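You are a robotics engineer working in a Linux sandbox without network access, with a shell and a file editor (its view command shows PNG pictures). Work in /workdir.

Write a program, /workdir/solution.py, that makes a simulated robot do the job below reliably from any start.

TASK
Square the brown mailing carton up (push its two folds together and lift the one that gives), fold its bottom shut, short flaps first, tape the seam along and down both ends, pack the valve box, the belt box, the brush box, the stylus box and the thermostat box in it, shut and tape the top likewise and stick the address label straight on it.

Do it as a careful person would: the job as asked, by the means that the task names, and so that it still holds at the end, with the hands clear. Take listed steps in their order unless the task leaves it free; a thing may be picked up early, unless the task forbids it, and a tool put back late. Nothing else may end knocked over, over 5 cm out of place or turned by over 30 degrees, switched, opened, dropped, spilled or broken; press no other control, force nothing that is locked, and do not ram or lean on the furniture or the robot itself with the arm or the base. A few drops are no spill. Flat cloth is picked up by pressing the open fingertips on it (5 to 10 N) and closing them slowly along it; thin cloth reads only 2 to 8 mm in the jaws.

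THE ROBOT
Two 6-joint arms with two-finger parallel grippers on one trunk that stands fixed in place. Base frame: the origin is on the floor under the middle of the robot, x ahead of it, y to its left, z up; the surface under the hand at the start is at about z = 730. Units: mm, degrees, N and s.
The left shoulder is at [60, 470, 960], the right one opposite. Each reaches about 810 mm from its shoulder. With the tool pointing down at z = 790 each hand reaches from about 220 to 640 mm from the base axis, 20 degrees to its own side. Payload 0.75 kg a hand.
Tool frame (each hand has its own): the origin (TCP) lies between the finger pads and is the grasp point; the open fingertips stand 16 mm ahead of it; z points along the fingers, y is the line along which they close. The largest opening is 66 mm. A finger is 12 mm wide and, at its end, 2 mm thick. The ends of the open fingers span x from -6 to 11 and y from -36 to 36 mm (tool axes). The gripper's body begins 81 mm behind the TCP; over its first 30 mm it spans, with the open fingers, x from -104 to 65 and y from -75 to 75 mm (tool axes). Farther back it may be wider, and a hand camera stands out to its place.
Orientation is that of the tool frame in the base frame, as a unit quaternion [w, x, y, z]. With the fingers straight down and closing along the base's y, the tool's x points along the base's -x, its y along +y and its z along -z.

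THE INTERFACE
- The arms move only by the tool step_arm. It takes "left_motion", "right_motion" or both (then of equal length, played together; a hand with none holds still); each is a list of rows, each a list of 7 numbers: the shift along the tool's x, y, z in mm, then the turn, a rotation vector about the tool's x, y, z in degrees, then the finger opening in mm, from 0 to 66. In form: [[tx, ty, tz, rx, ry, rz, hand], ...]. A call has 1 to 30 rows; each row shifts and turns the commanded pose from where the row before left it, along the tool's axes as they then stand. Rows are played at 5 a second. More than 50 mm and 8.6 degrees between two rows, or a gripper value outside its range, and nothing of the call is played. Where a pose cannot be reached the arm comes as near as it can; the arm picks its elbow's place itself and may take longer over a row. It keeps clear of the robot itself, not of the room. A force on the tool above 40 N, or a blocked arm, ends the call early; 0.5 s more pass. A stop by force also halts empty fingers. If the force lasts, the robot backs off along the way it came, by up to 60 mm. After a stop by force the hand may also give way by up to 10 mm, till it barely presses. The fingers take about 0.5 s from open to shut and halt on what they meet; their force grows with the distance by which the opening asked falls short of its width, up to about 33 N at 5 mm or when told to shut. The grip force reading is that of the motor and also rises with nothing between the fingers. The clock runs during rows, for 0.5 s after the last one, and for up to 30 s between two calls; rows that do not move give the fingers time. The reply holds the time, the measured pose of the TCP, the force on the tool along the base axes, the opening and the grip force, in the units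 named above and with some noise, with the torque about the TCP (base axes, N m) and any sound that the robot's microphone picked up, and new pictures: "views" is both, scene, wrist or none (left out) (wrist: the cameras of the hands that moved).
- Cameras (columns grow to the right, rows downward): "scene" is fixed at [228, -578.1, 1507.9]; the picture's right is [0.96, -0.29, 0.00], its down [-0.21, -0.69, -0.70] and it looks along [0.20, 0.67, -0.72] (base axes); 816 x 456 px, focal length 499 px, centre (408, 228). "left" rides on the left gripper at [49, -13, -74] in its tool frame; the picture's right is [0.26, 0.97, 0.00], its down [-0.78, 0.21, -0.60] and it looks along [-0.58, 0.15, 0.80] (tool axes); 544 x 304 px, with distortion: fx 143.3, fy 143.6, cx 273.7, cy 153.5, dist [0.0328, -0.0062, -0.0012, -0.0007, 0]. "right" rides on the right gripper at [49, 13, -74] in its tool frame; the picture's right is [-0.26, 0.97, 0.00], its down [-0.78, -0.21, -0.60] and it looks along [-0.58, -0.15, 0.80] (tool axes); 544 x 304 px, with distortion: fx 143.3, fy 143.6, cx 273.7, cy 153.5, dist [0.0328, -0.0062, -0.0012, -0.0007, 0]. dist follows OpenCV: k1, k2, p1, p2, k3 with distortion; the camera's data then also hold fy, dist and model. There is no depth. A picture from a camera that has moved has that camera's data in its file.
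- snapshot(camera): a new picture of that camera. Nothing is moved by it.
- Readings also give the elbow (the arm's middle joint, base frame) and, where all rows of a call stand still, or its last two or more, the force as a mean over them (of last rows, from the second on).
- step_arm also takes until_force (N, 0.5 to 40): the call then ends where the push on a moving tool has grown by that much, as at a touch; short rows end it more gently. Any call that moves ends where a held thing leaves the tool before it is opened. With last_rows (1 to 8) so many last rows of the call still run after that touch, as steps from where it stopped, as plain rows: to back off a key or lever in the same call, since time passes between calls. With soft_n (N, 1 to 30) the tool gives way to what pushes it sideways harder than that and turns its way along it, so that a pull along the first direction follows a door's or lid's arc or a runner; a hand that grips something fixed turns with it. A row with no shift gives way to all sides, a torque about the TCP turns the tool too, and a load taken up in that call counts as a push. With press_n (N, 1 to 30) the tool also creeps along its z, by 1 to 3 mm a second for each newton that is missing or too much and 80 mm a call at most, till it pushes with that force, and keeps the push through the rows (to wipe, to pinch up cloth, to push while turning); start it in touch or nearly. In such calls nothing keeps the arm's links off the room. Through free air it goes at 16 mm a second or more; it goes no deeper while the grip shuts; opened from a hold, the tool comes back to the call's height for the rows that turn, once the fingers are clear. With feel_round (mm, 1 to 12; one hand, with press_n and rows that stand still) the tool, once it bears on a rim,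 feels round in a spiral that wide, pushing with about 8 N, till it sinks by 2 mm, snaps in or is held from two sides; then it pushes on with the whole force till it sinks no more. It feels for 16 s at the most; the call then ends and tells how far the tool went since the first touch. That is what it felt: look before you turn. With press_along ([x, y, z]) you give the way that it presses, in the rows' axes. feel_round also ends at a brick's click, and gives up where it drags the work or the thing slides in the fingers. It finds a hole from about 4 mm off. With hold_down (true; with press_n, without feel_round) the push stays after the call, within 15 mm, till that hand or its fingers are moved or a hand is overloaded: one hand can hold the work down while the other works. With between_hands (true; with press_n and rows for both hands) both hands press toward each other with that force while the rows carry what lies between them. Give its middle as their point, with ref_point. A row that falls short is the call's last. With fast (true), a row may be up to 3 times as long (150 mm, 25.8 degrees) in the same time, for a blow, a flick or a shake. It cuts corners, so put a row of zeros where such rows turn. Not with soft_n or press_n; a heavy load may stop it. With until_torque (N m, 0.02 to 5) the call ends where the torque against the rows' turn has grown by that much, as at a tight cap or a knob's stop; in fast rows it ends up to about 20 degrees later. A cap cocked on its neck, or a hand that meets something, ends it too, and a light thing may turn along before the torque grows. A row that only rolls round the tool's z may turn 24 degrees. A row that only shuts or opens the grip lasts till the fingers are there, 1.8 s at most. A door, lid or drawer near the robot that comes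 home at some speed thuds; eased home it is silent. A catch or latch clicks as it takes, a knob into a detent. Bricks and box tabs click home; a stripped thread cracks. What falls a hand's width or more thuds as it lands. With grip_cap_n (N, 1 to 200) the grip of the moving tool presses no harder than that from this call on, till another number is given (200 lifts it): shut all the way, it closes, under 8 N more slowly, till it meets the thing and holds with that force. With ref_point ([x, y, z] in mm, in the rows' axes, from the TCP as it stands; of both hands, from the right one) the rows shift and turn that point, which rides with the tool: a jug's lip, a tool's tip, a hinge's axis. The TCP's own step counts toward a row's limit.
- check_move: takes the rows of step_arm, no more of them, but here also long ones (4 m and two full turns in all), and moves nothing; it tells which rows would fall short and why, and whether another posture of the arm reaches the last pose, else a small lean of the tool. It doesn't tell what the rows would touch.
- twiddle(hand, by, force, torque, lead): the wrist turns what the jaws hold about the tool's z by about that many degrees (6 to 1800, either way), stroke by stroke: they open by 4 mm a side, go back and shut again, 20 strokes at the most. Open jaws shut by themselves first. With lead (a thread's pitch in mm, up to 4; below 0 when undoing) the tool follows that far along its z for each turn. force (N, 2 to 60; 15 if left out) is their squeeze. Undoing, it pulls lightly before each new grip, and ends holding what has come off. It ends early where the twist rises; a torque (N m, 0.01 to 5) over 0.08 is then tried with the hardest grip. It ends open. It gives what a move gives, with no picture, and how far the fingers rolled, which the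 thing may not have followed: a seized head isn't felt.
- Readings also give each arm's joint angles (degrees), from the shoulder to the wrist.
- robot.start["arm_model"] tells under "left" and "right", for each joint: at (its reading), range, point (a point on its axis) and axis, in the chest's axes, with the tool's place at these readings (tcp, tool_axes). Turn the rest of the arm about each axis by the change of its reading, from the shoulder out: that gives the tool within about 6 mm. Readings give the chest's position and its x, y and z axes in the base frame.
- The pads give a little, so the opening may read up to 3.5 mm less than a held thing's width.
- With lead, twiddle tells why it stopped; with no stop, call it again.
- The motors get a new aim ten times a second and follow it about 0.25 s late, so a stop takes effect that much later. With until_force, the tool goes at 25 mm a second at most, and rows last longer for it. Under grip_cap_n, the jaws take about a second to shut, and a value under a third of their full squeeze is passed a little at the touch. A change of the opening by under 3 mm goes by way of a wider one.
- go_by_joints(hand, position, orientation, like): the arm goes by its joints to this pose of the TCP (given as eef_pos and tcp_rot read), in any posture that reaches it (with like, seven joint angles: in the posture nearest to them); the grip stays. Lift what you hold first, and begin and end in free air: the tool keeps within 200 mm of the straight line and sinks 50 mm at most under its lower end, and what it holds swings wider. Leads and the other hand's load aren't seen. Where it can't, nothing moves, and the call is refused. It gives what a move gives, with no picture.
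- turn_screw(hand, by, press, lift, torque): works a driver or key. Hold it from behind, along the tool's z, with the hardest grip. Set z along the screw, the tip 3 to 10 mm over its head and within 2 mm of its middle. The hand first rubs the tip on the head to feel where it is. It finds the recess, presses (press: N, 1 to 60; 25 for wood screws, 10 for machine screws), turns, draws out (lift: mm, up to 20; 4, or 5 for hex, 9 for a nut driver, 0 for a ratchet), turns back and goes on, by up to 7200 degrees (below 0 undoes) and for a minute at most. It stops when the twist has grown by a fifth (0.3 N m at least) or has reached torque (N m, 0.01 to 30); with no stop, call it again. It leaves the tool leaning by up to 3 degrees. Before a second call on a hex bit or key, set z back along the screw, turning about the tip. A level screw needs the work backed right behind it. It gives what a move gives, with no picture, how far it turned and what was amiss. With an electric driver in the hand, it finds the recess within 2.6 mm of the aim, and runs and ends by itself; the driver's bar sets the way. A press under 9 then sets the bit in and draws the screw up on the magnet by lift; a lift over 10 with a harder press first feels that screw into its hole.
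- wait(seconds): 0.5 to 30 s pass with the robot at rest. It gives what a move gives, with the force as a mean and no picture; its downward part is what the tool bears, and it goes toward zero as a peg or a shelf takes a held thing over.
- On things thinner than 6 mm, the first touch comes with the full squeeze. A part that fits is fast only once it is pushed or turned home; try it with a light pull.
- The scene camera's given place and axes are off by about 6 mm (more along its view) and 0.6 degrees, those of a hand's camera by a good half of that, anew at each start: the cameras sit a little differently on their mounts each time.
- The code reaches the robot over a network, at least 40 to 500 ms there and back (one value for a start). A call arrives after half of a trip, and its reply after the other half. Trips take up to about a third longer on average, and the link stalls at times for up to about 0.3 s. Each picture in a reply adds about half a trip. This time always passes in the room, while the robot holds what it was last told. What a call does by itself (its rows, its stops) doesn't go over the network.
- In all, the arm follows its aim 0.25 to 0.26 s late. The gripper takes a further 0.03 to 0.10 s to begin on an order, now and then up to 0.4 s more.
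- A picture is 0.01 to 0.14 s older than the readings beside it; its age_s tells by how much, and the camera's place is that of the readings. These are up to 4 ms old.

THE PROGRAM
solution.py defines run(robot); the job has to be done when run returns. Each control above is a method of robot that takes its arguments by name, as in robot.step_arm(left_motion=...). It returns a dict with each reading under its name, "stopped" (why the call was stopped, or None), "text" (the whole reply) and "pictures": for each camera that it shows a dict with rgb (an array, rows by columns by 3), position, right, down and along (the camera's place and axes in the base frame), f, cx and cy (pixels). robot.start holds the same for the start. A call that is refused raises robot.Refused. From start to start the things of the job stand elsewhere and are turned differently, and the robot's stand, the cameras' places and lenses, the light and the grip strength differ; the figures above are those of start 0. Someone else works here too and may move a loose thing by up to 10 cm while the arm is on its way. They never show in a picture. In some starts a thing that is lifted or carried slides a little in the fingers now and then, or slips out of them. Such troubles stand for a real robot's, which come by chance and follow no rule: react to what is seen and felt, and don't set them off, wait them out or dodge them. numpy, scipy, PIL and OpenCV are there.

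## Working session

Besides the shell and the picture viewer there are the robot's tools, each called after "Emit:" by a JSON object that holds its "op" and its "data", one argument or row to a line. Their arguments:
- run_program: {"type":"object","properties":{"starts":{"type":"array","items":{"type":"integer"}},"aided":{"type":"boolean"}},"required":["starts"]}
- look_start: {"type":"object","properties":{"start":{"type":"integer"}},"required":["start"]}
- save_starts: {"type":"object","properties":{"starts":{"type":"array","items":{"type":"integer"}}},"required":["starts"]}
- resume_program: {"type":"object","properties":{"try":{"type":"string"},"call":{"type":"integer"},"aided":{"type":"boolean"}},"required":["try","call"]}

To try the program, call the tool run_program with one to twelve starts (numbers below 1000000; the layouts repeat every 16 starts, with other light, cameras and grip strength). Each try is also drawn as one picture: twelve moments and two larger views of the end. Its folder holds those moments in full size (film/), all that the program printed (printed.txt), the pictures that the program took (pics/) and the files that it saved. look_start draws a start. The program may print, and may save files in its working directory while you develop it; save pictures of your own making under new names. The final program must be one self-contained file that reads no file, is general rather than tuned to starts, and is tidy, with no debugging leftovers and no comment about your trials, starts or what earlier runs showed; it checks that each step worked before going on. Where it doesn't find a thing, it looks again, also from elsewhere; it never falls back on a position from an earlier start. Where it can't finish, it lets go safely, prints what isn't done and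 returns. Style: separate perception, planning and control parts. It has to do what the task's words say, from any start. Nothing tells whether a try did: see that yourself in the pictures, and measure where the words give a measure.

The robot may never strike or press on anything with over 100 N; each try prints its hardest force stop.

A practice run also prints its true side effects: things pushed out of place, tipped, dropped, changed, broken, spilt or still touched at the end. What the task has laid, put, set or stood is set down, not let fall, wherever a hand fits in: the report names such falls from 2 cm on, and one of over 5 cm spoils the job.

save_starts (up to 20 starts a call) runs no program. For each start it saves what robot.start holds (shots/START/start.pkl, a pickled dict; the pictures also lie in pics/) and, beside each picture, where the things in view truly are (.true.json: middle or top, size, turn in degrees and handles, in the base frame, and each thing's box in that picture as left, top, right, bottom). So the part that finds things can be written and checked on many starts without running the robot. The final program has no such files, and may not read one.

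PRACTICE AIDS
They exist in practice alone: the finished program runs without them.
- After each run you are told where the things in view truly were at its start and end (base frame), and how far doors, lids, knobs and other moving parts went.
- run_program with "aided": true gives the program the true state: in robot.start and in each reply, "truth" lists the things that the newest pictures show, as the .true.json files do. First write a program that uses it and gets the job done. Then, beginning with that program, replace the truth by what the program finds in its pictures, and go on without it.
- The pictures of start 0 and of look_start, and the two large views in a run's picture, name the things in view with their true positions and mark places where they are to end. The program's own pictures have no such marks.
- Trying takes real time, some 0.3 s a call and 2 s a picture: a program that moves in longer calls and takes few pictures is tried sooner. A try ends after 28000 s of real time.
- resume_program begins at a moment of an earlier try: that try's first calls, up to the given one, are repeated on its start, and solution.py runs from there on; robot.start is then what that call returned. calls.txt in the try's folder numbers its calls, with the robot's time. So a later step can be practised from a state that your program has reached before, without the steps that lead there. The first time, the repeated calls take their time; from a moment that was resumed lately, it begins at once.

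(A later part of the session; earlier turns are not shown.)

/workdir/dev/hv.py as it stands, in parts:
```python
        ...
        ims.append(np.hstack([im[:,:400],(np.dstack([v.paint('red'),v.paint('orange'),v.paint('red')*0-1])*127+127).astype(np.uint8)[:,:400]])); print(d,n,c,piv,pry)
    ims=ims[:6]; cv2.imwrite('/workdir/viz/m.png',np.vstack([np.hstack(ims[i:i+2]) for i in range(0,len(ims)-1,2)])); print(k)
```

```bash
cd /workdir; cat src/c1_vision.py; cat src/a_geometry.py
```

```text
# ======================================================================================
# Perception, part 1: solid models of the things are fitted to their outlines in the pictures
# ======================================================================================

TABLE_Z = 730.0
TABLE_CHROMA = vec(-0.275, -0.09)
# Colours in the plane of (log red / green, log blue / green): hue, its leeway, least and greatest saturation.
PAINTS = {'table': (-162, 32, 0.13, 0.45), 'card': (-62, 30, 0.14, 0.52), 'red': (-5, 24, 0.4, 9), 'blue': (135, 30, 0.3, 9),
          'green': (-150, 28, 0.4, 9), 'yellow': (-85, 11, 0.4, 9), 'orange': (-58, 15, 0.55, 9), 'tape': (-58, 20, 0.27, 9)}
FINGER = np.array([(x, y, z) for z, xs, ys in ((17, (-6, 11), (0, 3)), (-30, (-12, 18), (0, 18)), (-45, (-12, 26), (0, 25)),
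                                               (-78, (-20, 26), (0, 22))) for x in xs for y in ys], float)
RIG_SPREAD = {'left': [4] * 6 + [0.35] * 3 + [3] * 3, 'right': [4] * 6 + [0.35] * 3 + [3] * 3, 'scene': [0.6] * 3 + [7] * 3}


def sample(image, pixels):
    """The image's values at an array of pixel places; zero outside it."""
    flat = pixels.reshape(-1, 2).astype(np.float32)
    padded = np.resize(flat, (-(-len(flat) // 1024), 1024, 2))
    values = cv2.remap(image, padded, None, cv2.INTER_LINEAR)
    return values.reshape(-1, *image.shape[2:])[:len(flat)].reshape(*pixels.shape[:-1], *image.shape[2:])


class View:
    """One picture and its camera. A `rig` corrects the joint readings and the camera's mount."""

    def __init__(self, camera, picture, reply):
        self.camera, self.cast, self.table = camera, np.zeros(2), None
        self.rgb = cv2.GaussianBlur(picture['rgb'].astype(np.float32), (0, 0), 0.7)
        self.focal, self.centre = vec(picture['f'], picture.get('fy', picture['f'])), vec(picture['cx'], picture['cy'])
        self.lens = picture.get('dist', np.zeros(5))
        self.mount = vec(*picture['position']), np.array([picture['right'], picture['down'], picture['along']]).T
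        if camera in SIDE:
            self.q, self.opening = read_joints(reply, camera), reply[camera + '_grip_width']
            tcp, R = forward(camera, self.q)
            self.mount = (self.mount[0] - tcp) @ R, R.T @ self.mount[1]
        self.adjust(np.zeros(12))

    def adjust(self, rig):
        """Sets the camera's pose, and masks the hand's own fingers."""
        self.pose, self.maps, self.clear = self.pose_with(rig), {}, np.ones(self.rgb.shape[:2], np.float32)
        if self.camera in SIDE:
            tcp, tool = forward(self.camera, self.q + rig[:6])
            for side in (1, -1):
                finger = tcp + ((FINGER + self.opening / 2 * Y) * (1, side, 1)) @ tool.T
                cv2.fillConvexPoly(self.clear, cv2.convexHull(self.project(finger).astype(np.int32)), 0)
            self.clear = cv2.erode(self.clear, np.ones((9, 9), np.uint8))

    def pose_with(self, rig):
        p, R = self.mount[0] + rig[-3:], rot(rig[-6:-3]) @ self.mount[1]
        if self.camera in SIDE:
            tcp, tool = forward(self.camera, self.q + rig[:6])
            return tcp + tool @ p, tool @ R
        return p, R

    def project(self, points, pose=None):
        p, R = pose or self.pose
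        local = (points - p) @ R
        flat = local[..., :2] / np.maximum(local[..., 2:], 1e-3)
        x, y = np.moveaxis(np.clip(flat, -3, 3), -1, 0)
        k1, k2, p1, p2 = self.lens[:4]
        r2 = np.minimum(x * x + y * y, 6)
        scale = 1 + k1 * r2 + k2 * r2 * r2 + 2 * p1 * y + 2 * p2 * x
        return np.stack([x * scale + p2 * r2, y * scale + p1 * r2], -1) * self.focal + self.centre

    def over_table(self, points):
        """Whether the green table lies behind these points; the wooden floor has the carton's own colour."""
        if self.table is None:
            return np.ones(len(points), bool)
        eye = self.pose[0]
        u, v, _ = self.table.local(eye + (points - eye) * (eye[2] - TABLE_Z) / np.maximum(eye[2] - points[:, 2:], 1)).T
        return (u > 8) & (u < 440) & (v < -8) & (v > -1160)

    def rays(self, pixels):
        """The directions in which these pixels look."""
        flat = bent = (pixels - self.centre) / self.focal
        for _ in range(4):
            r2 = np.minimum((flat ** 2).sum(-1, keepdims=True), 6)
            flat = bent / (1 + self.lens[0] * r2 + self.lens[1] * r2 * r2)
        return np.insert(flat, 2, 1, axis=-1) @ self.pose[1].T

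    def chroma(self):
        level = np.log(self.rgb + 6)
        return level[..., [0, 2]] - level[..., [1]] - self.cast

    def paint(self, names):
        """A map that is 1 where the picture has one of these colours, -1 where it has another and 0 where it can't tell."""
        if names not in self.maps:
            a, b = np.moveaxis(self.chroma(), 2, 0)
            depth, margins = np.hypot(a, b), []
            for name in names.split():
                if name == 'white':
                    margins.append(np.minimum(0.14 - depth, (self.rgb[..., 1] - 95) / 400))
                else:
                    hue, leeway, least, most = PAINTS[name]
                    aside = depth * np.radians(leeway - np.abs(wrap(bearing((a, b)) - hue)))
                    margins.append(np.minimum.reduce([depth - least, most - depth, aside]))
            self.maps[names] = (np.clip(np.max(margins, 0) / 0.05, -1, 1) * self.clear).astype(np.float32)
        return self.maps[names]


def colour_cast(views):
    """By how much one camera's pictures show the green table off its own colour."""
    chroma, centre = np.concatenate([view.chroma()[::3, ::3].reshape(-1, 2) for view in views]), TABLE_CHROMA
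    for radius in (0.15, 0.1, 0.07, 0.07):
        centre = np.median(chroma[np.linalg.norm(chroma - centre, axis=1) < radius], axis=0)
    return centre - TABLE_CHROMA


def block(us, vs, zs):
    return np.array([(u, v, z) for u in us for v in vs for z in zs], float)


def wedge(vs, *ends):
    """A plate whose height changes along u; each end is (u, lower z, upper z)."""
    return np.vstack([block([u], vs, zs) for u, *zs in ends])


def drum(u, v, radius, zs):
    return np.array([vec(u, v, z) + radius * heading(angle) for angle in range(0, 360, 15) for z in zs])


class Shape:
    """A thing as convex solids of one colour."""

    def __init__(self, paint, solids, step=8.0):
        self.paint, self.step = paint, step
        self.solids = [ConvexHull(s) for s in solids]
        self.low, self.high = np.vstack(solids).min(0), np.vstack(solids).max(0)

    def hides(self, eye, points):
        """Whether the rays from the eye through these points meet the thing."""
        met = np.zeros(len(points), bool)
        for hull in self.solids:
            slope, height = (points - eye) @ hull.equations[:, :3].T, hull.equations @ np.append(eye, 1)
            reach = -height / np.where(np.abs(slope) < 1e-9, 1e-9, slope)
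            met |= np.where(slope < 0, reach, 0).max(1) < np.where(slope >= 0, reach, np.inf).min(1)
        return met

    def outline(self, eye, step):
        """Points on the outline as seen from the eye, with the outward direction and the edge's own."""
        rows = []
        for hull in self.solids:
            facing = hull.equations @ np.append(eye, 1) > 0
            for face, corner in zip(*np.nonzero(facing[:, None] & ~facing[hull.neighbors])):
                a, b = hull.points[np.delete(hull.simplices[face], corner)]
                out = unit(cross(b - a, a - eye))
                out *= np.sign(out @ (a - hull.points.mean(0)))
                count = round(np.linalg.norm(b - a) / step)
                rows += [(a + (b - a) * (i + 0.5) / count, out, unit(b - a)) for i in range(count)]
        rows = np.array(rows).reshape(-1, 3, 3)
        return rows[~self.hides(eye, rows[:, 0] + 0.3 * rows[:, 1]) & ~self.hides(eye, rows[:, 0] + 4 * rows[:, 1])]


def search(views, shape, guess, reach, turn, step):
    """The place, on a grid about the guess, at which the shape's outline has its colour inside and not outside."""
    span = np.arange(-np.ceil(reach / step), np.ceil(reach / step) + 1) * step
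    shifts = np.stack(np.meshgrid(span, span, [0.0]), -1).reshape(-1, 1, 3)
    radius = max(np.linalg.norm(hull.points[:, :2], axis=1).max() for hull in shape.solids)
    best = (-np.inf, guess)
    for yaw in guess.yaw + np.linspace(-turn, turn, 2 * int(np.ceil(np.radians(turn) * radius / step / 1.5)) + 1):
        place, score = Place(guess.origin, yaw), np.zeros(len(shifts))
        for view in views:
            rows = shape.outline(place.local(view.pose[0]), max(2.5 * step, shape.step)) @ place.R.T
            if len(rows):
                outline = place.origin + rows[:, 0] + shifts
                inside, outside = (sample(view.paint(shape.paint), view.project(outline + way * rows[:, 1]))
                                   for way in (-step, step))
                score += (np.minimum(inside, -outside) + 0.25 * (inside - outside)).sum(1)
        best = max(best, (score.max(), Place(place.origin + shifts[score.argmax(), 0], yaw)), key=lambda b: b[0])
    return best[1]


def edges(view, shape, place, window):
    """For the outline's points in view: the point, the pixel of the edge found near it, the normal, and whether one was."""
    rows = shape.outline(place.local(view.pose[0]), shape.step)
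    points, out, along = np.moveaxis(rows @ place.R.T, 1, 0)
    pixels = view.project(place.origin + points)
    seen = sample(view.clear, pixels) > 0.99
    if not seen.any():
        return np.zeros((0, 3)), np.zeros((0, 2)), np.zeros((0, 2)), seen[seen]
    points, out, along, pixels = place.origin + points[seen], out[seen], along[seen], pixels[seen]
    normals = (view.project(points + along) - pixels) @ np.array([[0, 1], [-1, 0]])
    normals /= np.linalg.norm(normals, axis=1, keepdims=True) + 1e-9
    normals *= np.sign(((view.project(points + out) - pixels) * normals).sum(1, keepdims=True))
    steps = np.arange(-window - 3, window + 3.1, 0.5)
    line = pixels[:, None] + steps[:, None] * normals[:, None]
    colour, paint = sample(view.rgb, line), sample(view.paint(shape.paint), line)
    slope = np.linalg.norm(colour[:, 2:] - colour[:, :-2], axis=2)[:, 4:-4]
    fits = np.minimum(paint[:, :-10], -paint[:, 10:])
    peak = (slope[:, 1:-1] >= slope[:, :-2]) & (slope[:, 1:-1] > slope[:, 2:])
    merit = peak * np.sqrt(slope[:, 1:-1]) * fits[:, 1:-1] / (1 + (steps[6:-6] / window) ** 2)
    row, k = np.arange(len(pixels)), merit.argmax(1) + 1
    before, top, after = slope[row, k - 1], slope[row, k], slope[row, k + 1]
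    offset = steps[5:-5][k] + np.clip(0.25 * (before - after) / (before - 2 * top + after - 1e-6), -0.5, 0.5)
    return rows[seen, 0], pixels + offset[:, None] * normals, normals, (merit.max(1) > 0) & (fits[row, k] > 0.2)


def fit(views, things, windows, rigs=None):
    """Moves the places in `things`, a dict of shape: place, onto the pictures' edges; and the cameras' rigs too if given."""
    shapes, cameras = list(things), list(rigs or ())
    ends = np.cumsum([3 * len(shapes)] + [len(rigs[camera]) for camera in cameras])
    spread = np.concatenate([[60, 60, 20] * len(shapes)] + [RIG_SPREAD[camera] for camera in cameras])
    for window in windows:
        normal, pull = np.diag(spread ** -2.0), np.zeros(len(spread))
        pull[ends[0]:] = -np.concatenate([[]] + [rigs[camera] for camera in cameras]) / spread[ends[0]:] ** 2
        for view in views:
            nudged = [view.pose_with(rigs[view.camera] + 0.01 * e) for e in np.eye(len(rigs[view.camera]))] if rigs else []
            for k, shape in enumerate(shapes):
                place = things[shape]
                local, pixels, normals, found = edges(view, shape, place, window)
                if not found.any():
                    continue
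                arms, pixels, normals = local[found] @ place.R.T, pixels[found], normals[found]

                def miss(shift=0.0, pose=None):
                    return ((view.project(place.origin + arms + shift, pose) - pixels) * normals).sum(1)

                now, slopes = miss(), np.zeros((len(arms), len(spread)))
                for j, shift in enumerate((X, Y, np.radians(np.cross(Z, arms)))):
                    slopes[:, 3 * k + j] = (miss(0.01 * shift) - now) / 0.01
                for j, pose in enumerate(nudged):
                    slopes[:, ends[cameras.index(view.camera)] + j] = (miss(pose=pose) - now) / 0.01
                weight = 0.2 / (1 + (4 * now / max(window, 3)) ** 2)
                normal += slopes.T @ (weight[:, None] * slopes)
                pull -= slopes.T @ (weight * now)
        step = np.linalg.solve(normal, pull)
        for k, shape in enumerate(shapes):
            things[shape] = Place(things[shape].origin + (*step[3 * k:3 * k + 2], 0), things[shape].yaw + step[3 * k + 2])
        for camera, start, end in zip(cameras, ends, ends[1:]):
            rigs[camera] += step[start:end]
        for view in views if rigs else ():
            view.pose = view.pose_with(rigs[view.camera])
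    return np.sqrt(np.diag(np.linalg.inv(normal)))


def agreement(views, shape, place, window=2):
    """The share of the outline in view that lies on an edge of the right colour, and how many points do."""
    hits = total = 0
    for view in views:
        local, _, _, found = edges(view, shape, place, window)
        hits += found.sum()
        total += (found | view.over_table(place.origin + local @ place.R.T)).sum()
    return hits / max(total, 1), hits


def moulded(views, paint, make, place, form, spreads):
    """Fits a jointed thing's silhouette to the area that has its colour. `make(**form)` gives its solids, and `spreads` says
    how far each of the form's angles may be from the expected one. Gives the place and the form that fit best."""
    evidence = []
    for view in views:
        colour = view.paint(paint)[::2, ::2]
        pixels = 2 * np.indices(colour.shape)[::-1].reshape(2, -1).T
        telling = view.over_table(view.pose[0] + 100 * view.rays(pixels)).reshape(colour.shape)
        evidence.append(np.where(telling, colour, np.minimum(colour, 0)))

    def unpack(x):
        return Place(place.origin + (*x[:2], 0), place.yaw + x[2]), {**form, **{k: form[k] + d for k, d in zip(spreads, x[3:])}}

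    def score(x):
        at, angles = unpack(x)
        solids = [at.origin + (solid[:, None] + solid).reshape(-1, 3) / 2 @ at.R.T for solid in make(**angles)]
        total = -12 * np.abs(x[3:] / list(spreads.values())).sum()
        for view, colour in zip(views, evidence):
            mask = np.zeros(colour.shape, np.uint8)
            for solid in solids:
                cv2.fillConvexPoly(mask, cv2.convexHull((8 * view.project(solid)).astype(np.int32)), 1, shift=4)
            total += colour[cv2.erode(mask, np.ones((2, 2), np.uint8)) > 0].sum()
        return total

    x = np.zeros(3 + len(spreads))
    best, axes = score(x), np.diag([12, 12, 6, *(spread / 3 for spread in spreads.values())])
    for leaps in (1, 2, 3), (0.5,), (0.5, 1.5, 2.5), (0.25,), (0.12,):
        for axis in [*axes, axes[2] + 6 * np.eye(len(x))[3], *axes[:4]]:
            tried = [x + sign * leap * axis for leap in leaps for sign in (1, -1)]
            best, x = max([(best, x)] + [(score(t), t) for t in tried], key=lambda option: option[0])
    return unpack(x)
from functools import partial
from itertools import product

import numpy as np
import cv2
from scipy.spatial import ConvexHull
from scipy.spatial.transform import Rotation


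# ======================================================================================
# Geometry and kinematics (mm, degrees, N; base frame unless told otherwise)
# ======================================================================================

def vec(*a):
    return np.array(a, float)


X, Y, Z = np.eye(3)


def unit(v):
    return np.asarray(v, float) / np.linalg.norm(v)


def cos_sin(angle):
    return np.cos(np.radians(angle)), np.sin(np.radians(angle))


def heading(angle):
    return vec(*cos_sin(angle), 0)


def bearing(v):
    return np.degrees(np.arctan2(v[1], v[0]))


def wrap(angle, period=360.0):
    return (angle + period / 2) % period - period / 2


def rx(angle):
    c, s = cos_sin(angle)
    return np.array([[1, 0, 0], [0, c, -s], [0, s, c]])


def ry(angle):
    c, s = cos_sin(angle)
    return np.array([[c, 0, s], [0, 1, 0], [-s, 0, c]])


def rz(angle):
    c, s = cos_sin(angle)
    return np.array([[c, -s, 0], [s, c, 0], [0, 0, 1]])


def rot(rotvec):
    return cv2.Rodrigues(np.radians(np.asarray(rotvec, float)))[0]


def rotvec(R):
    return Rotation.from_matrix(R).as_rotvec(degrees=True)


def cross(a, b):
    return vec(a[1] * b[2] - a[2] * b[1], a[2] * b[0] - a[0] * b[2], a[0] * b[1] - a[1] * b[0])


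def pointing(yaw, pitch, roll=0.0):
    """Tool axes with the fingers toward `yaw`, `pitch` below level; at roll 0 they close sideways."""
    return rz(yaw) @ ry(90 + pitch) @ rz(roll)


SIDE = {'left': 1, 'right': -1}
JOINT_LOW = vec(-175, -104, 2, -175, -105, -175)
JOINT_HIGH = vec(175, 70, 178, 175, 126, 175)
JOINT_SIGN = {'left': vec(-1, 1, 1, -1, 1, -1), 'right': np.ones(6)}
UPPER_ARM, FOREARM, WRIST_TO_TCP = vec(60, 0, 300), 300.0, 200.0
MID_POSTURE = vec(0, 0, 90, 0, 60, 0)


def shoulder(hand):
    return vec(60, 470 * SIDE[hand], 960)


def chain(hand, q):
    """Points and directions of the six joint axes, and the tool pose."""
    R1 = rz(q[0])
    R2 = R1 @ ry(q[1])
    R3 = R2 @ ry(q[2])
    R4 = R3 @ rz(q[3])
    R6 = R4 @ ry(q[4]) @ rz(q[5])
    base = shoulder(hand)
    elbow = base + R2 @ UPPER_ARM
    wrist = elbow + FOREARM * R3[:, 2]
    points = np.array([base, base, elbow, wrist, wrist, wrist])
    axes = np.array([Z, R1[:, 1], R1[:, 1], R3[:, 2], R4[:, 1], R6[:, 2]])
    return points, axes, wrist + WRIST_TO_TCP * R6[:, 2], R6


def forward(hand, q):
    return chain(hand, q)[2:]


def postures(hand, p, R):
    """All joint vectors (elbow up) that put the tool at this pose; the wrist's roll may lie beyond its stops."""
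    w = p - WRIST_TO_TCP * R[:, 2] - shoulder(hand)
    upper, d = np.linalg.norm(UPPER_ARM), np.linalg.norm(w)
    if not 60 < d < upper + FOREARM - 1:
        return []
    crook = np.degrees(np.arctan2(UPPER_ARM[0], UPPER_ARM[2]))
    q1 = bearing(w)
    q2 = np.degrees(np.arctan2(np.hypot(w[0], w[1]), w[2])
                    - np.arccos((upper ** 2 + d ** 2 - FOREARM ** 2) / (2 * upper * d))) - crook
    q3 = 180 + crook - np.degrees(np.arccos((upper ** 2 + FOREARM ** 2 - d ** 2) / (2 * upper * FOREARM)))
    M = (rz(q1) @ ry(q2 + q3)).T @ R
    found = []
    for s in (1, -1):
        q = vec(q1, q2, q3, bearing(s * M[:2, 2]), s * np.degrees(np.arccos(np.clip(M[2, 2], -1, 1))),
                bearing((-s * M[2, 0], s * M[2, 1])))
        if (q >= JOINT_LOW)[:5].all() and (q <= JOINT_HIGH)[:5].all():
            found.append(q)
    return found


def inverse(hand, p, R, near=MID_POSTURE):
    """The posture for this pose whose wrist is most like that of `near`; None if there is none."""
    found = (vec(*q[:5], near[5] + wrap(q[5] - near[5])) for q in postures(hand, p, R))
    return min(found, key=lambda q: np.abs(q - near)[3:].sum(), default=None)


def between(a, b, share):
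    """A posture on the way from a to b. While the wrist passes through straight, the other joints pause."""
    q = a + share * (b - a)
    if a[4] * b[4] < 0:
        band = min(12 / abs(a[4] - b[4]), 0.3)
        first, last = np.clip(a[4] / (a[4] - b[4]) + vec(-band, band), 0, 1)
        others = [0, 1, 2, 3, 5]
        q[others] = (a + (min(share, first) + max(share - last, 0)) / (first + 1 - last) * (b - a))[others]
    return q


def read_pose(reply, hand):
    w, x, y, z = reply[hand + '_tcp_rot']
    return vec(*reply[hand + '_eef_pos']), Rotation.from_quat([x, y, z, w]).as_matrix()


def read_joints(reply, hand):
    coarse = vec(*reply[hand + '_joint angles'])[[0, 1, 3, 4, 5, 6]] * JOINT_SIGN[hand]
    fine = inverse(hand, *read_pose(reply, hand), coarse)
    return fine if fine is not None and np.abs(fine - coarse).max() < 1 else coarse
```

```bash
cd /workdir; ls runs/077_start71/pics | grep png | tail -32; sed -n '175,400p' runs/077_start71/calls.txt | cut -c1-160 | grep -n -i snapshot; cat dev/full.py; cat dev/exp.py
```

```text
125_right.png
137_left.png
138_right.png
156_left.png
157_right.png
172_left.png
173_right.png
180_right.png
183_right.png
187_right.png
192_right.png
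204_right.png
234_right.png
247_left.png
248_right.png
251_left.png
252_right.png
255_left.png
256_right.png
270_right.png
273_right.png
278_right.png
292_left.png
293_right.png
301_right.png
304_right.png
308_right.png
323_left.png
324_right.png
331_right.png
334_right.png
338_right.png
25:199 386.8 s snapshot
37:211 412.0 s snapshot
38:212 412.1 s snapshot
41:215 415.1 s snapshot
42:216 415.2 s snapshot
45:219 418.2 s snapshot
46:220 418.3 s snapshot
59:233 434.6 s snapshot
62:236 437.9 s snapshot
66:240 445.5 s snapshot
80:254 462.9 s snapshot
81:255 463.0 s snapshot
88:262 472.0 s snapshot
91:265 475.6 s snapshot
95:269 483.2 s snapshot
109:283 500.5 s snapshot
110:284 500.6 s snapshot
117:291 509.9 s snapshot
120:294 513.6 s snapshot
123:297 520.5 s snapshot
"""Runs the job with logging, overlays and checkpoints."""
import sys; sys.path.insert(0,'/workdir/dev')
from data import *
import exp, io, time
SH={'FLAT':FLAT,'TABLE':TABLE,'BOARD':BOARD,'LABEL':LABEL,'GUN':GUN,**BOX_SHAPES}; SN={id(v):k for k,v in SH.items()}
fmt=lambda p:'none' if p is None else f'({p.origin[0]:.0f},{p.origin[1]:.0f},{p.yaw:.1f})'
class P(pickle.Pickler):
    def persistent_id(s,o): return SN.get(id(o)) or ('robot' if isinstance(o,Tap) else None)
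class U(pickle.Unpickler):
    def persistent_load(s,k): return SH.get(k) or s.tap
    def find_class(s,m,n): return getattr(exp,n) if m=='exp' else super().find_class(m,n)
TAP=[None]
def angles():
    d={t['name'][21:].replace(' flap','').replace(' bottom','B').replace(' top','T').replace(' wall','W').replace('left','l').replace('right','r').replace('front','f').replace('back','b'):round(t['now']) for t in TAP[0].now if 'now' in t}
    return ' '.join(f'{k}={d[k]}' for k in sorted(d,key=lambda k:k[::-1]))
def true_of(shape):
    T=TAP[0].truth; n=SN.get(id(shape))
    try:
        if n=='FLAT': return flat_truth(T)
        if n: t=T[{'LABEL':'address label','GUN':'red tape gun'}.get(n,n+' box')]; return Place(t['centre'],t['yaw'])
        t=T['brown mailing carton']; c=V(*t['centre'])
        if c[2]>750: c+=heading(t['yaw']+90)*(81.5 if c[2]>830 else -81.5)
        return Place(c,t['yaw'])
    except KeyError: return None
def true_carton(T):
    n='brown mailing carton'; g=lambda k:T.get(n+' '+k,{}).get('now',np.nan); t=T[n]; c=V(*t['centre']); lw=g('left wall')
    if c[2]<750: return Place(V(*(c+80*cos_sin(lw)[0]*heading(t['yaw']))[:2],730),t['yaw']),dict(skew=90-lw)
    head=c[2]>830; s=1 if head else -1; c=c+81.5*heading(t['yaw']+s*lw); k='bottom' if head else 'top'
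    return Place(V(*c[:2],730),t['yaw']),dict(skew=s*(90-lw),left=g(f'left {k} flap'),right=g(f'right {k} flap'),near=g(f"{'front' if head else 'back'} {k} flap"),far=g(f"{'back' if head else 'front'} {k} flap"))
def overlay(views,things):
    ims=[cv2.resize(draw(v,things),(544,304),interpolation=cv2.INTER_AREA) for v in views]; cv2.imwrite(f'o{TAP[0].n:03d}.jpg',np.hstack(ims))
_match=Eyes.match
def match(views,shape,guess,*a):
    r=_match(views,shape,guess,*a)
    if len(views)<6:
        if id(shape) in SN: print(f'  {TAP[0].n} see {SN[id(shape)]} {fmt(r[0])} {r[1]:.2f} {r[2]} guess {fmt(guess)} true {fmt(true_of(shape))}')
        overlay(views,{shape:r[0]})
    return r
Eyes.match=staticmethod(match)
_carton=Eyes.carton
def carton(s,views,form,guess,*a):
    r=_carton(s,views,form,guess,*a)
    if form:
        try: p,tf=true_carton(TAP[0].truth); t=f'true {fmt(p)} '+' '.join(f'{v:.0f}' for v in tf.values())
        except Exception: t=''
        if r: sh=carton_shape(r[1]); overlay(views,{sh:r[0]}); print(f'  {TAP[0].n} carton {fmt(r[0])}',*[round(r[1][k]) for k in SPREADS if k in form],'%.2f %d'%agreement(views,sh,r[0]),'guess',fmt(guess),t)
        else: print(f'  {TAP[0].n} carton NOT FOUND',t)
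    return r
Eyes.carton=carton
_shoot=Eyes.shoot
def shoot(s,*c):
    vs=_shoot(s,*c)
    for v in vs: v.raw=v.rgb.astype(np.uint8)
    return vs
Eyes.shoot=shoot
PICS=set()
def mark(s,name):
    b=s.body; o=[]
    if name in PICS: r=b.robot.snapshot(camera='scene'); cv2.imwrite(f'v{b.robot.n:03d}_scene{name}.png',r['pictures']['scene']['rgb'][...,::-1]); o=[angles()]
    if name in (): b.robot.snapshot(camera='right'); b.robot.snapshot(camera='left'); o.append(str({k:v for k,v in b.robot.truth.get('address label',{}).items() if k in('centre','yaw')}))
    if name=='gun':
        if s.body.arms['right'].q[3]==0: b.robot.snapshot(camera='right')
        return
    if len(name)<15 and not name.startswith("gun"):
        for h in SIDE: a=b.aim(h); w=b.where(h,a.at); o+=[h[0],'dp',(w.p-a.p).round(),'F',b.force(h).round(),b.width(h)]
    print(' ',b.robot.n,'--',name,*o)
Moves.mark=mark
_taped=Eyes.taped
def taped(views,rim):
    r=_taped(views,rim); print('   taped %.2f'%r); return r
Eyes.taped=staticmethod(taped)
class Stop(Exception): pass
def runner(state=None,until=None,pics=(),extra=None,hook=None,patience=99):
    def run(robot):
        tap=TAP[0]=Tap(robot); PICS.update(pics); out=sys.stdout; sys.stdout=open('dev.txt','w',buffering=1); first=0; seen=set(); count=[0]
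        st=state(robot) if callable(state) else state
        if st:
            u=U(open(glob.glob(f'/workdir/runs/{st[0]}*/ck_{st[1]}.pkl')[0],'rb')); u.tap=tap; job,tap.n,first=u.load()
        else: job=Job(tap)
        def begin(m,k,name):
            if until is not None and k>=until: raise Stop()
            print(f'STEP {k} {name} call {tap.n} t={job.body.reply["clock"]:.0f}')
            r=job.body.reply; job.body.reply={k:v for k,v in r.items() if k!='pictures'}; job.views=[]
            P(open(f'ck_{k}.pkl' if k not in seen else f'ck_{k}_{tap.n}.pkl','wb')).dump((job,tap.n,k)); seen.add(k)
            if hook: hook(job,k)
        Moves.begin=begin
        def let_go(m):
            e=sys.exc_info(); print('   at',[f'{f.name}:{f.lineno}' for f in traceback.extract_tb(e[2])[1:]],'call',tap.n); print('trouble',tap.n,str(e[1])[:90],file=out)
            tap.snapshot(camera='scene'); print('  ',angles()); count[0]+=1
            if count[0]>patience: raise Stop()
            return _let_go(m)
        Moves.let_go=let_go
        try:
            if extra: extra(job)
            else: print('UNDONE',len(job.run(first)),file=out)
            print('END',tap.n,job.body.reply['clock'])
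        except Stop: print('STOPPED',tap.n)
        except Exception as e:
            print('FAILED',repr(e),[f'{f.name}:{f.lineno}' for f in traceback.extract_tb(e.__traceback__)[1:]]); print('FAILED',repr(e),file=out)
        finally: pickle.dump(tap.log,open('log.pkl','wb')); sys.stdout=out
    return run
_let_go=Moves.let_go
def by_clock(*options):
    def pick(robot):
        def t(o):
            u=U(open(glob.glob(f'/workdir/runs/{o[0]}*/ck_{o[1]}.pkl')[0],'rb')); u.tap=None; r=u.load()[0].body.reply
            return abs(r['clock']-robot.start['clock'])+np.abs(V(*r['left_eef_pos'])-robot.start.get('left_eef_pos',r['left_eef_pos'])).sum()
        return min(options,key=t)
    return pick
"""Development harness: loads the parts in src/ and adds logging, checkpoints and truth printing."""
import glob, pickle, copy, os, traceback
for _f in sorted(glob.glob('/workdir/src/*.py')): exec(compile(open(_f).read(),_f,'exec'))
np.set_printoptions(precision=1, suppress=True, linewidth=200)
V=vec
CAL={0:{'left':V(1.1,.3,-.8,-2.6,1.9,-.2, 0,-.2,0,-.1,-1.1,2.2),'right':V(.4,.7,-.7,-.6,.4,-1.1, 0,.4,0,.7,.6,-1.4)},
     3:{'left':V(2.2,-.2,-.2,-5.1,1.2,-1.5, .2,.2,0,-3.5,2.3,1.2),'right':V(-1,.1,-.2,2.8,1.5,-.2, .2,0,0,-.6,.2,-2.4)}}
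def unjpg(b): return cv2.imdecode(np.frombuffer(b,np.uint8),1)[...,::-1].copy()
class Jpg:
    def __init__(s,rgb): s.b=cv2.imencode('.jpg',np.ascontiguousarray(rgb[...,::-1]),[cv2.IMWRITE_JPEG_QUALITY,95,cv2.IMWRITE_JPEG_SAMPLING_FACTOR,cv2.IMWRITE_JPEG_SAMPLING_FACTOR_444])[1].tobytes()
    def __reduce__(s): return unjpg,(s.b,)
class Tap:
    """Counts and logs the calls."""
    def __init__(s,robot,n=0): s.robot=robot; s.n=n; s.start=robot.start; s.Refused=robot.Refused; s.log=[dict(robot.start,n=n)]; s.truth={}; s.see(robot.start)
    def see(s,r):
        s.now=r.get('truth',[])
        for t in s.now: s.truth[t['name']]=t
    def __getattr__(s,k):
        f=getattr(s.robot,k)
        def g(**kw):
            r=f(**kw); s.n+=1; s.log.append(dict(r,n=s.n,call=k,kw=kw,pictures={c:dict(p,rgb=Jpg(p['rgb'])) for c,p in r.get('pictures',{}).items()})); s.see(r); return r
        return g
class Dev(Body):
    def __init__(s,robot,cal=None,state=None):
        Body.__init__(s,Tap(robot))
        if state:
            d=pickle.load(open(glob.glob(f'/workdir/runs/{state[0]}*/ck_{state[1]}.pkl')[0],'rb'))
            s.arms,s.robot.n,s.reply,s.mem=d['arms'],d['n'],d['reply'],d['mem']
        else:
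            s.mem={}
            for h in SIDE:
                if cal is not None: s.arms[h].offset=CAL[cal][h][:6]
                s.anchor(h)
    def ck(s,name):
        pickle.dump(dict(arms=s.arms,n=s.robot.n,reply={k:v for k,v in s.reply.items() if k!='pictures'},mem=s.mem),open(f'ck_{name}.pkl','wb')); print('checkpoint',name,'call',s.robot.n)
    def pic(s,c,name=''):
        r=s.robot.snapshot(camera=c); cv2.imwrite(f'v{s.robot.n:03d}_{c}{name}.png',r['pictures'][c]['rgb'][...,::-1]); return r
    def show(s,*hands,tag=''):
        o=[]
        for h in hands:
            a=s.aim(h); w=s.where(h,a.at); o+=[h[0],'p',w.p,'dp',w.p-a.p,'dR',rotvec(w.R@a.R.T).round(),'F',s.force(h).round(),'w',s.width(h)]
        print(s.robot.n,tag,*o)
    def thing(s,name):
        for k,t in s.robot.truth.items():
            if k.endswith(name): return t
    def angles(s):
        d={t['name'][21:].replace(' flap','').replace(' bottom','B').replace(' top','T').replace(' wall','W'):round(t['now'],1) for t in s.robot.now if 'now' in t}
        c=[t for t in s.robot.now if t['name'].endswith('carton')]
        print('    ',' '.join(f'{k}={d[k]:g}' for k in sorted(d,key=lambda k:k[::-1])))
def experiment(cal=None,state=None):
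    def deco(f):
        def run(robot):
            b=Dev(robot,cal,state)
            try: f(b)
            except Trouble as e: print('TROUBLE',e); print(''.join(traceback.format_tb(e.__traceback__)[1:2])); b.pic('scene')
            finally: pickle.dump(b.robot.log,open('log.pkl','wb'))
        return run
    return deco
HAND=np.array([(x,y,z) for x in(-15,15) for y in(-75,0,75) for z in(-81,-111)]+[(x,y,z) for x in(-104,-60) for y in(-21,21) for z in(-92,-128)]+[(65,y,z) for y in(-25,25) for z in(-66,-111)]+[(x,y,z) for x,y in((40,0),(-40,0),(0,40),(0,-40)) for z in(-140,-200,-235)],float)
def boxdist(P,lo,hi):
    d=np.maximum(lo-P,P-hi); return np.where(d.max(1)>0,np.linalg.norm(np.maximum(d,0),axis=1),d.max(1)).min()
class Dry(Dev):
    """Kinematics only: prints the joint angles and clearances of each move."""
    feeder=V(559,-280,0); quiet=False
    def __init__(s,state=None):
        if state: d=pickle.load(open(glob.glob(f'/workdir/runs/{state[0]}*/ck_{state[1]}.pkl')[0],'rb')); s.arms,s.mem,s.reply=d['arms'],d['mem'],d['reply']
        else:
            s.arms={h:Arm(h) for h in SIDE}; s.mem={}
            for h,a in s.arms.items(): a.q=PARK[h]; a.aim=Way(*forward(h,a.q))
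        s.robot=s; s.n=0; s.t=0; s.sounds=[]
    def play(s,steps,still=0,**o):
        n=max(map(len,steps.values())); s.t+=n/5+.7; pts={}
        for h,a in s.arms.items():
            Q=[q for q,_ in steps.get(h,[(a.q,0)])]; Q+=Q[-1:]*(n-len(Q)); pts[h]=np.array([p+HAND@R.T for p,R in (forward(h,q) for q in Q)])
        gap=min(np.linalg.norm(l[:,None]-r[None],axis=2).min() for l,r in zip(pts['left'],pts['right']))
        fr=[f for f in traceback.extract_stack() if f.filename.endswith(('d_job.py','solution.py')) and f.name not in('both','enter','approach','park')][-1]
        for h,st in steps.items():
            a=s.arms[h]; Q=np.array([a.q]+[q for q,_ in st]); a.q,a.aim=st[-1]; P=pts[h].reshape(-1,3)
            c=dict(table=P[:,2].min()-730,slab=boxdist(P,V(-400,-700,0),V(170,700,833)),feeder=boxdist(P,s.feeder+V(-60,-62,0),s.feeder+V(85,62,805)),hands=gap)
            w=[f'{k}={v:.0f}' for k,v in c.items() if v<(20 if k!='hands' else 33)]
            if Q[:,2].min()<50: w+=[f'q3={Q[:,2].min():.0f}']
            if np.abs(Q[:,4]).min()<12 and traceback.extract_stack()[-2].name!='swing': w+=['q5~0']
            if np.abs(Q[:,[3,5]]).max()>165: w+=['limit']
            if np.abs(np.diff(Q,axis=0)).max()>14: w+=[f'step={np.abs(np.diff(Q,axis=0)).max():.0f}']
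            if w or not s.quiet: print(fr.name[:12],fr.lineno,h[0],len(st),a.q.round(),*w)
    def joints(s,h): return s.arms[h].q
    def wait(s,seconds): s.t+=seconds
    def pic(s,*a): pass
    def ck(s,*a): pass
    def show(s,*a,**k): pass
    def angles(s): pass
    def thing(s,n): pass
_experiment=experiment
def experiment(cal=None,state=None):
    def deco(f):
        if f.__module__=='__main__': f(Dry(state))
        return _experiment(cal,state)(f)
    return deco
def gunpose(b,C,G):
    t=b.thing('gun'); d=G.T@(V(*t['handles'][0])-V(*t['centre'])); c=G.T@(V(*t['centre'])-C)
    L=np.degrees(np.arctan2(-d[0],d[2]))-10.6; co,s=cos_sin(L)
    heard=[l for r in b.robot.log[getattr(b,'_h',0):] for l in r.get('text','').split('\n') if l.startswith('heard')]
    b._h=len(b.robot.log); print('     gun roller',V(c[0]+141*s-48*co,c[1]-1.5*d[1],c[2]-141*co-48*s),'lean',round(L,1),heard)
Dev.gunpose=gunpose; Dry.gunpose=lambda *a:None
def true_place(b,z,guess):
    if isinstance(b,Dry): return Place(V(*guess[:2],z),guess[2])
    b.pic('scene'); t=b.thing('carton'); c=V(*t['centre']); c+=heading(t['yaw']+90)*(81.5 if c[2]>830 else -81.5); print('   carton',c[:2],t['yaw'],end=''); b.angles()
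    return Place(V(*c[:2],z),t['yaw'])
def job(b):
    j=Moves(b); j.__dict__.update(b.mem)
    def mark(name): print('--',name); b.pic('scene',name); b.angles(); b.show('left','right')
    j.mark=mark; return j
def save(j,name):
    j.body.mem={k:v for k,v in j.__dict__.items() if k not in('body','eyes','mark')}; j.body.ck(name)
at=lambda p,z:Place(V(p[0],p[1],z),p[2])
Dry.quiet=True
Dry.snapshot=lambda *a,**k:None
```

```bash
cd /workdir; cat > dev/rp.py <<'E'
"""rp.py scale cols RUN:n,n : raw pictures of built runs"""
import sys,glob,cv2,numpy as np
s=float(sys.argv[1]); cols=int(sys.argv[2]); ims=[]
for a in sys.argv[3:]:
    a,*crop=a.split('@'); run,ns=a.split(':')
    for n in map(int,ns.split(',')):
        for f in glob.glob(f'/workdir/runs/{run}/pics/{n:03d}_*.png'):
            i=cv2.imread(f)
            if crop: x0,y0,x1,y1=map(int,crop[0].split(',')); i=i[y0:y1,x0:x1]
            i=cv2.resize(i,None,fx=s,fy=s,interpolation=cv2.INTER_CUBIC if s>1 else cv2.INTER_AREA); cv2.putText(i,f.split('/')[3][-7:]+' '+f.split('/')[-1][:-4],(2,12),0,.45,(0,255,255),1); ims.append(i)
h=max(i.shape[0] for i in ims); w=max(i.shape[1] for i in ims); ims=[np.pad(i,((0,h-i.shape[0]),(0,w-i.shape[1]),(0,0))) for i in ims]
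while len(ims)%cols: ims.append(ims[0]*0)
cv2.imwrite('/workdir/viz/m.png',np.vstack([np.hstack(ims[i:i+cols]) for i in range(0,len(ims),cols)]))
E
python3 dev/rp.py 1 3 077_start71:183,187,247,273,278,248,304,308,334; cat runs/077_start71/pics/278_right.json; sed -n '186,240p' runs/077_start71/calls.txt | cut -c1-200
```

```text
{"position": [509.6, -391.3, 884.2], "right": [-0.1991, -0.9799, 0.0171], "down": [-0.7994, 0.1725, 0.5755], "along": [-0.5669, 0.101, -0.8176], "f": 143.3, "cx": 273.7, "cy": 153.5, "fy": 143.6, "dist": [0.0328, -0.0062, -0.0012, -0.0007, 0], "model": "radial", "age_s": 0.081}186 358.9 s step_arm
187 360.7 s step_arm
188 362.9 s step_arm
189 367.0 s step_arm
190 368.8 s step_arm
191 370.2 s step_arm
192 371.5 s step_arm
193 372.7 s step_arm
194 376.5 s step_arm
195 378.3 s step_arm
196 381.9 s step_arm
197 385.7 s step_arm
198 386.7 s wait
199 386.8 s snapshot
200 389.0 s step_arm
201 390.6 s step_arm
202 392.1 s step_arm
203 395.5 s step_arm
204 397.3 s step_arm
205 399.6 s step_arm
206 404.0 s step_arm
207 405.2 s step_arm
208 407.0 s step_arm
209 410.9 s step_arm
210 411.9 s wait
211 412.0 s snapshot
212 412.1 s snapshot
213 414.0 s step_arm
214 415.0 s wait
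215 415.1 s snapshot
216 415.2 s snapshot
217 417.1 s step_arm
218 418.1 s wait
219 418.2 s snapshot
220 418.3 s snapshot
221 419.7 s step_arm
222 420.9 s step_arm
223 421.6 s go_by_joints
224 422.6 s step_arm
225 423.7 s step_arm
226 424.5 s go_by_joints
227 426.5 s step_arm
228 427.3 s step_arm
229 428.1 s step_arm
230 431.2 s step_arm
231 433.4 s step_arm
232 434.5 s wait
233 434.6 s snapshot
234 436.8 s step_arm
235 437.8 s wait
236 437.9 s snapshot
237 443.5 s step_arm
238 444.7 s step_arm
239 445.5 s step_arm
240 445.5 s snapshot
```

View /workdir/viz/m.png

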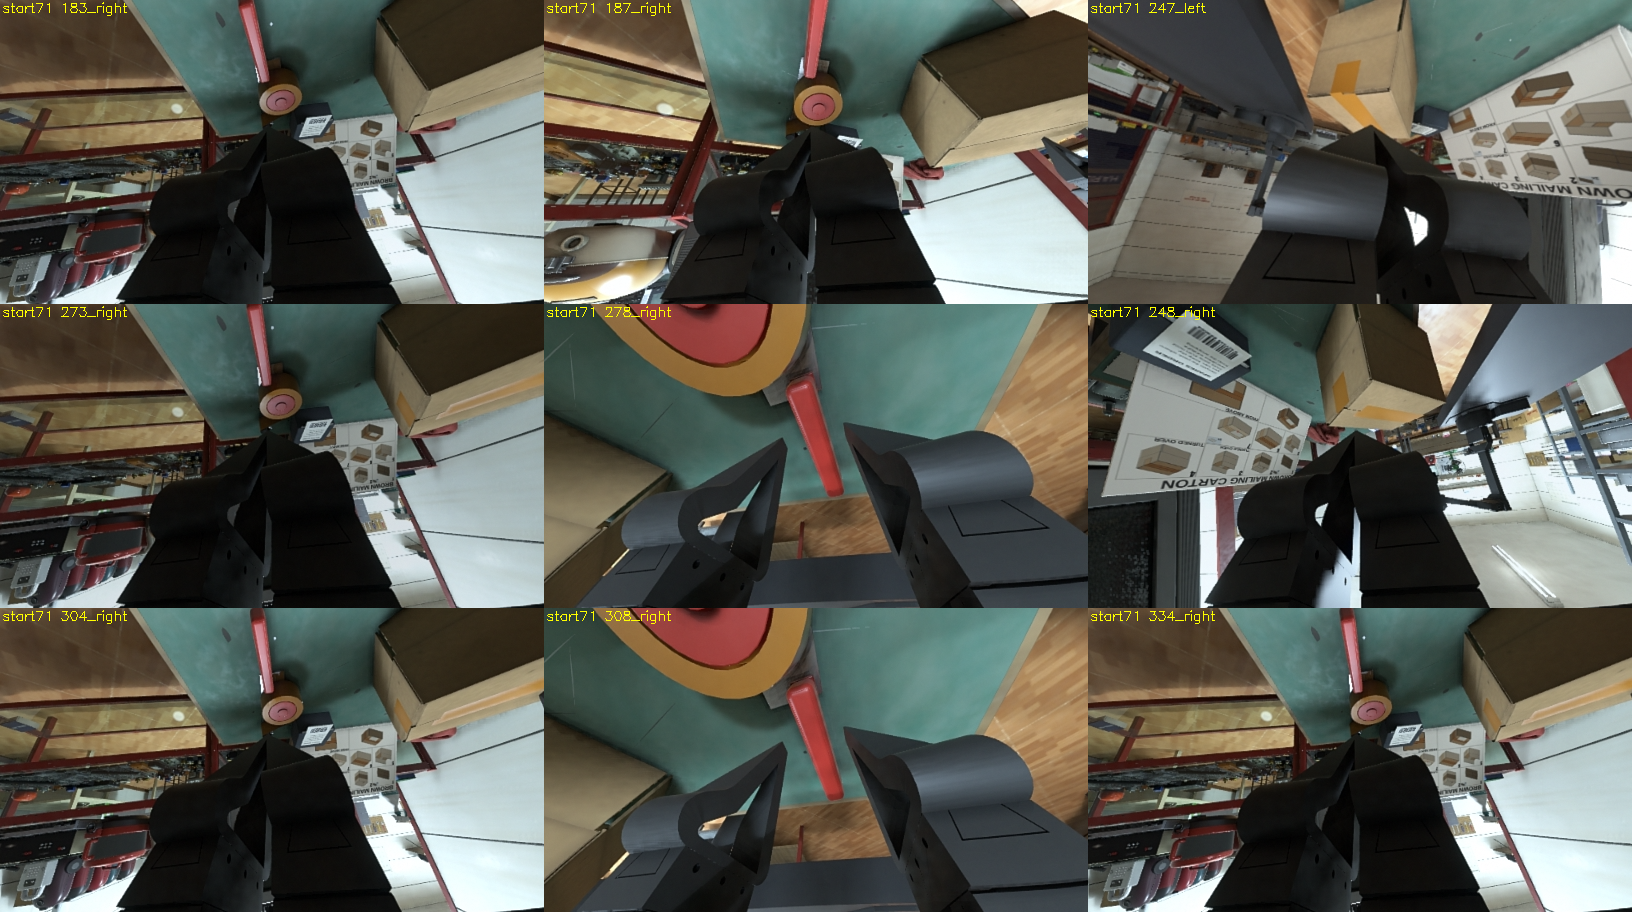

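Emit:
{"op": "save_starts", "data": {
  "starts": [64,65,66,67,68,69,70,71,74,75,76,79]
}}

```text
shots/64: start.pkl, pics/000_scene.true.json, pics/000_right.true.json, pics/000_left.true.json
shots/65: start.pkl, pics/000_scene.true.json, pics/000_right.true.json, pics/000_left.true.json
shots/66: start.pkl, pics/000_scene.true.json, pics/000_right.true.json, pics/000_left.true.json
shots/67: start.pkl, pics/000_scene.true.json, pics/000_right.true.json, pics/000_left.true.json
shots/68: start.pkl, pics/000_scene.true.json, pics/000_right.true.json, pics/000_left.true.json
shots/69: start.pkl, pics/000_scene.true.json, pics/000_right.true.json, pics/000_left.true.json
shots/70: start.pkl, pics/000_scene.true.json, pics/000_right.true.json, pics/000_left.true.json
shots/71: start.pkl, pics/000_scene.true.json, pics/000_right.true.json, pics/000_left.true.json
shots/74: start.pkl, pics/000_scene.true.json, pics/000_right.true.json, pics/000_left.true.json
shots/75: start.pkl, pics/000_scene.true.json, pics/000_right.true.json, pics/000_left.true.json
shots/76: start.pkl, pics/000_scene.true.json, pics/000_right.true.json, pics/000_left.true.json
shots/79: start.pkl, pics/000_scene.true.json, pics/000_right.true.json, pics/000_left.true.json
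```

```bash
cd /workdir; cat dev/data.py | head -60; ls shots | head -50
```

```text
import sys; sys.path.insert(0,'/workdir/dev')
from exp import *
def load(run):
    L=pickle.load(open(glob.glob(f'/workdir/runs/{run}/log.pkl')[0],'rb')); views=[]; T={}; last=None
    for r in L:
        if 'left_eef_pos' in r: last=r
        for t in r.get('truth',[]): T.setdefault(t['name'],t)
        for c,p in r.get('pictures',{}).items():
            v=View(c,p,last); v.n=r['n']; v.raw=p['rgb']; v.truth={t['name']:t for t in r.get('truth',[])}; views.append(v)
    for c in RIG_SPREAD:
        vs=[v for v in views if v.camera==c]
        if vs:
            k=colour_cast(vs[:8])
            for v in vs: v.cast=k
    return views,T
def flat_truth(T):
    d=V(*T['brown mailing carton back wall']['pivot']); t=T.get('brown mailing carton') or T['brown mailing carton inside']
    return Place(V(*(d-190*heading(t['yaw']))[:2],730),t['yaw'])
def draw(v,things,window=2,scale=1):
    im=v.raw[...,::-1].copy(); im[(v.clear==0)]//=2; im[(v.clear==0),0]+=40
    im=cv2.resize(im,None,fx=scale,fy=scale,interpolation=cv2.INTER_CUBIC)
    for s,p in things.items():
        l,px,n,f=edges(v,s,p,window)
        for u,ok in zip(v.project(p.origin+l@p.R.T),f): cv2.circle(im,tuple(int(round(x)) for x in (u+.5)*scale-.5),1,(255,255,0) if ok else (0,0,255),-1)
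    return im
def sheet(ims,cols=3,scale=1,out='/workdir/viz/m.png'):
    h,w=ims[0].shape[:2]; ims=[cv2.resize(i,(int(w*scale),int(h*scale)),interpolation=cv2.INTER_AREA) for i in ims]
    while len(ims)%cols: ims.append(ims[0]*0)
    cv2.imwrite(out,np.vstack([np.hstack(ims[i:i+cols]) for i in range(0,len(ims),cols)]))
0
1
10
11
12
13
14
15
2
3
4
5
6
64
65
66
67
68
69
7
70
71
74
75
76
79
8
9
```

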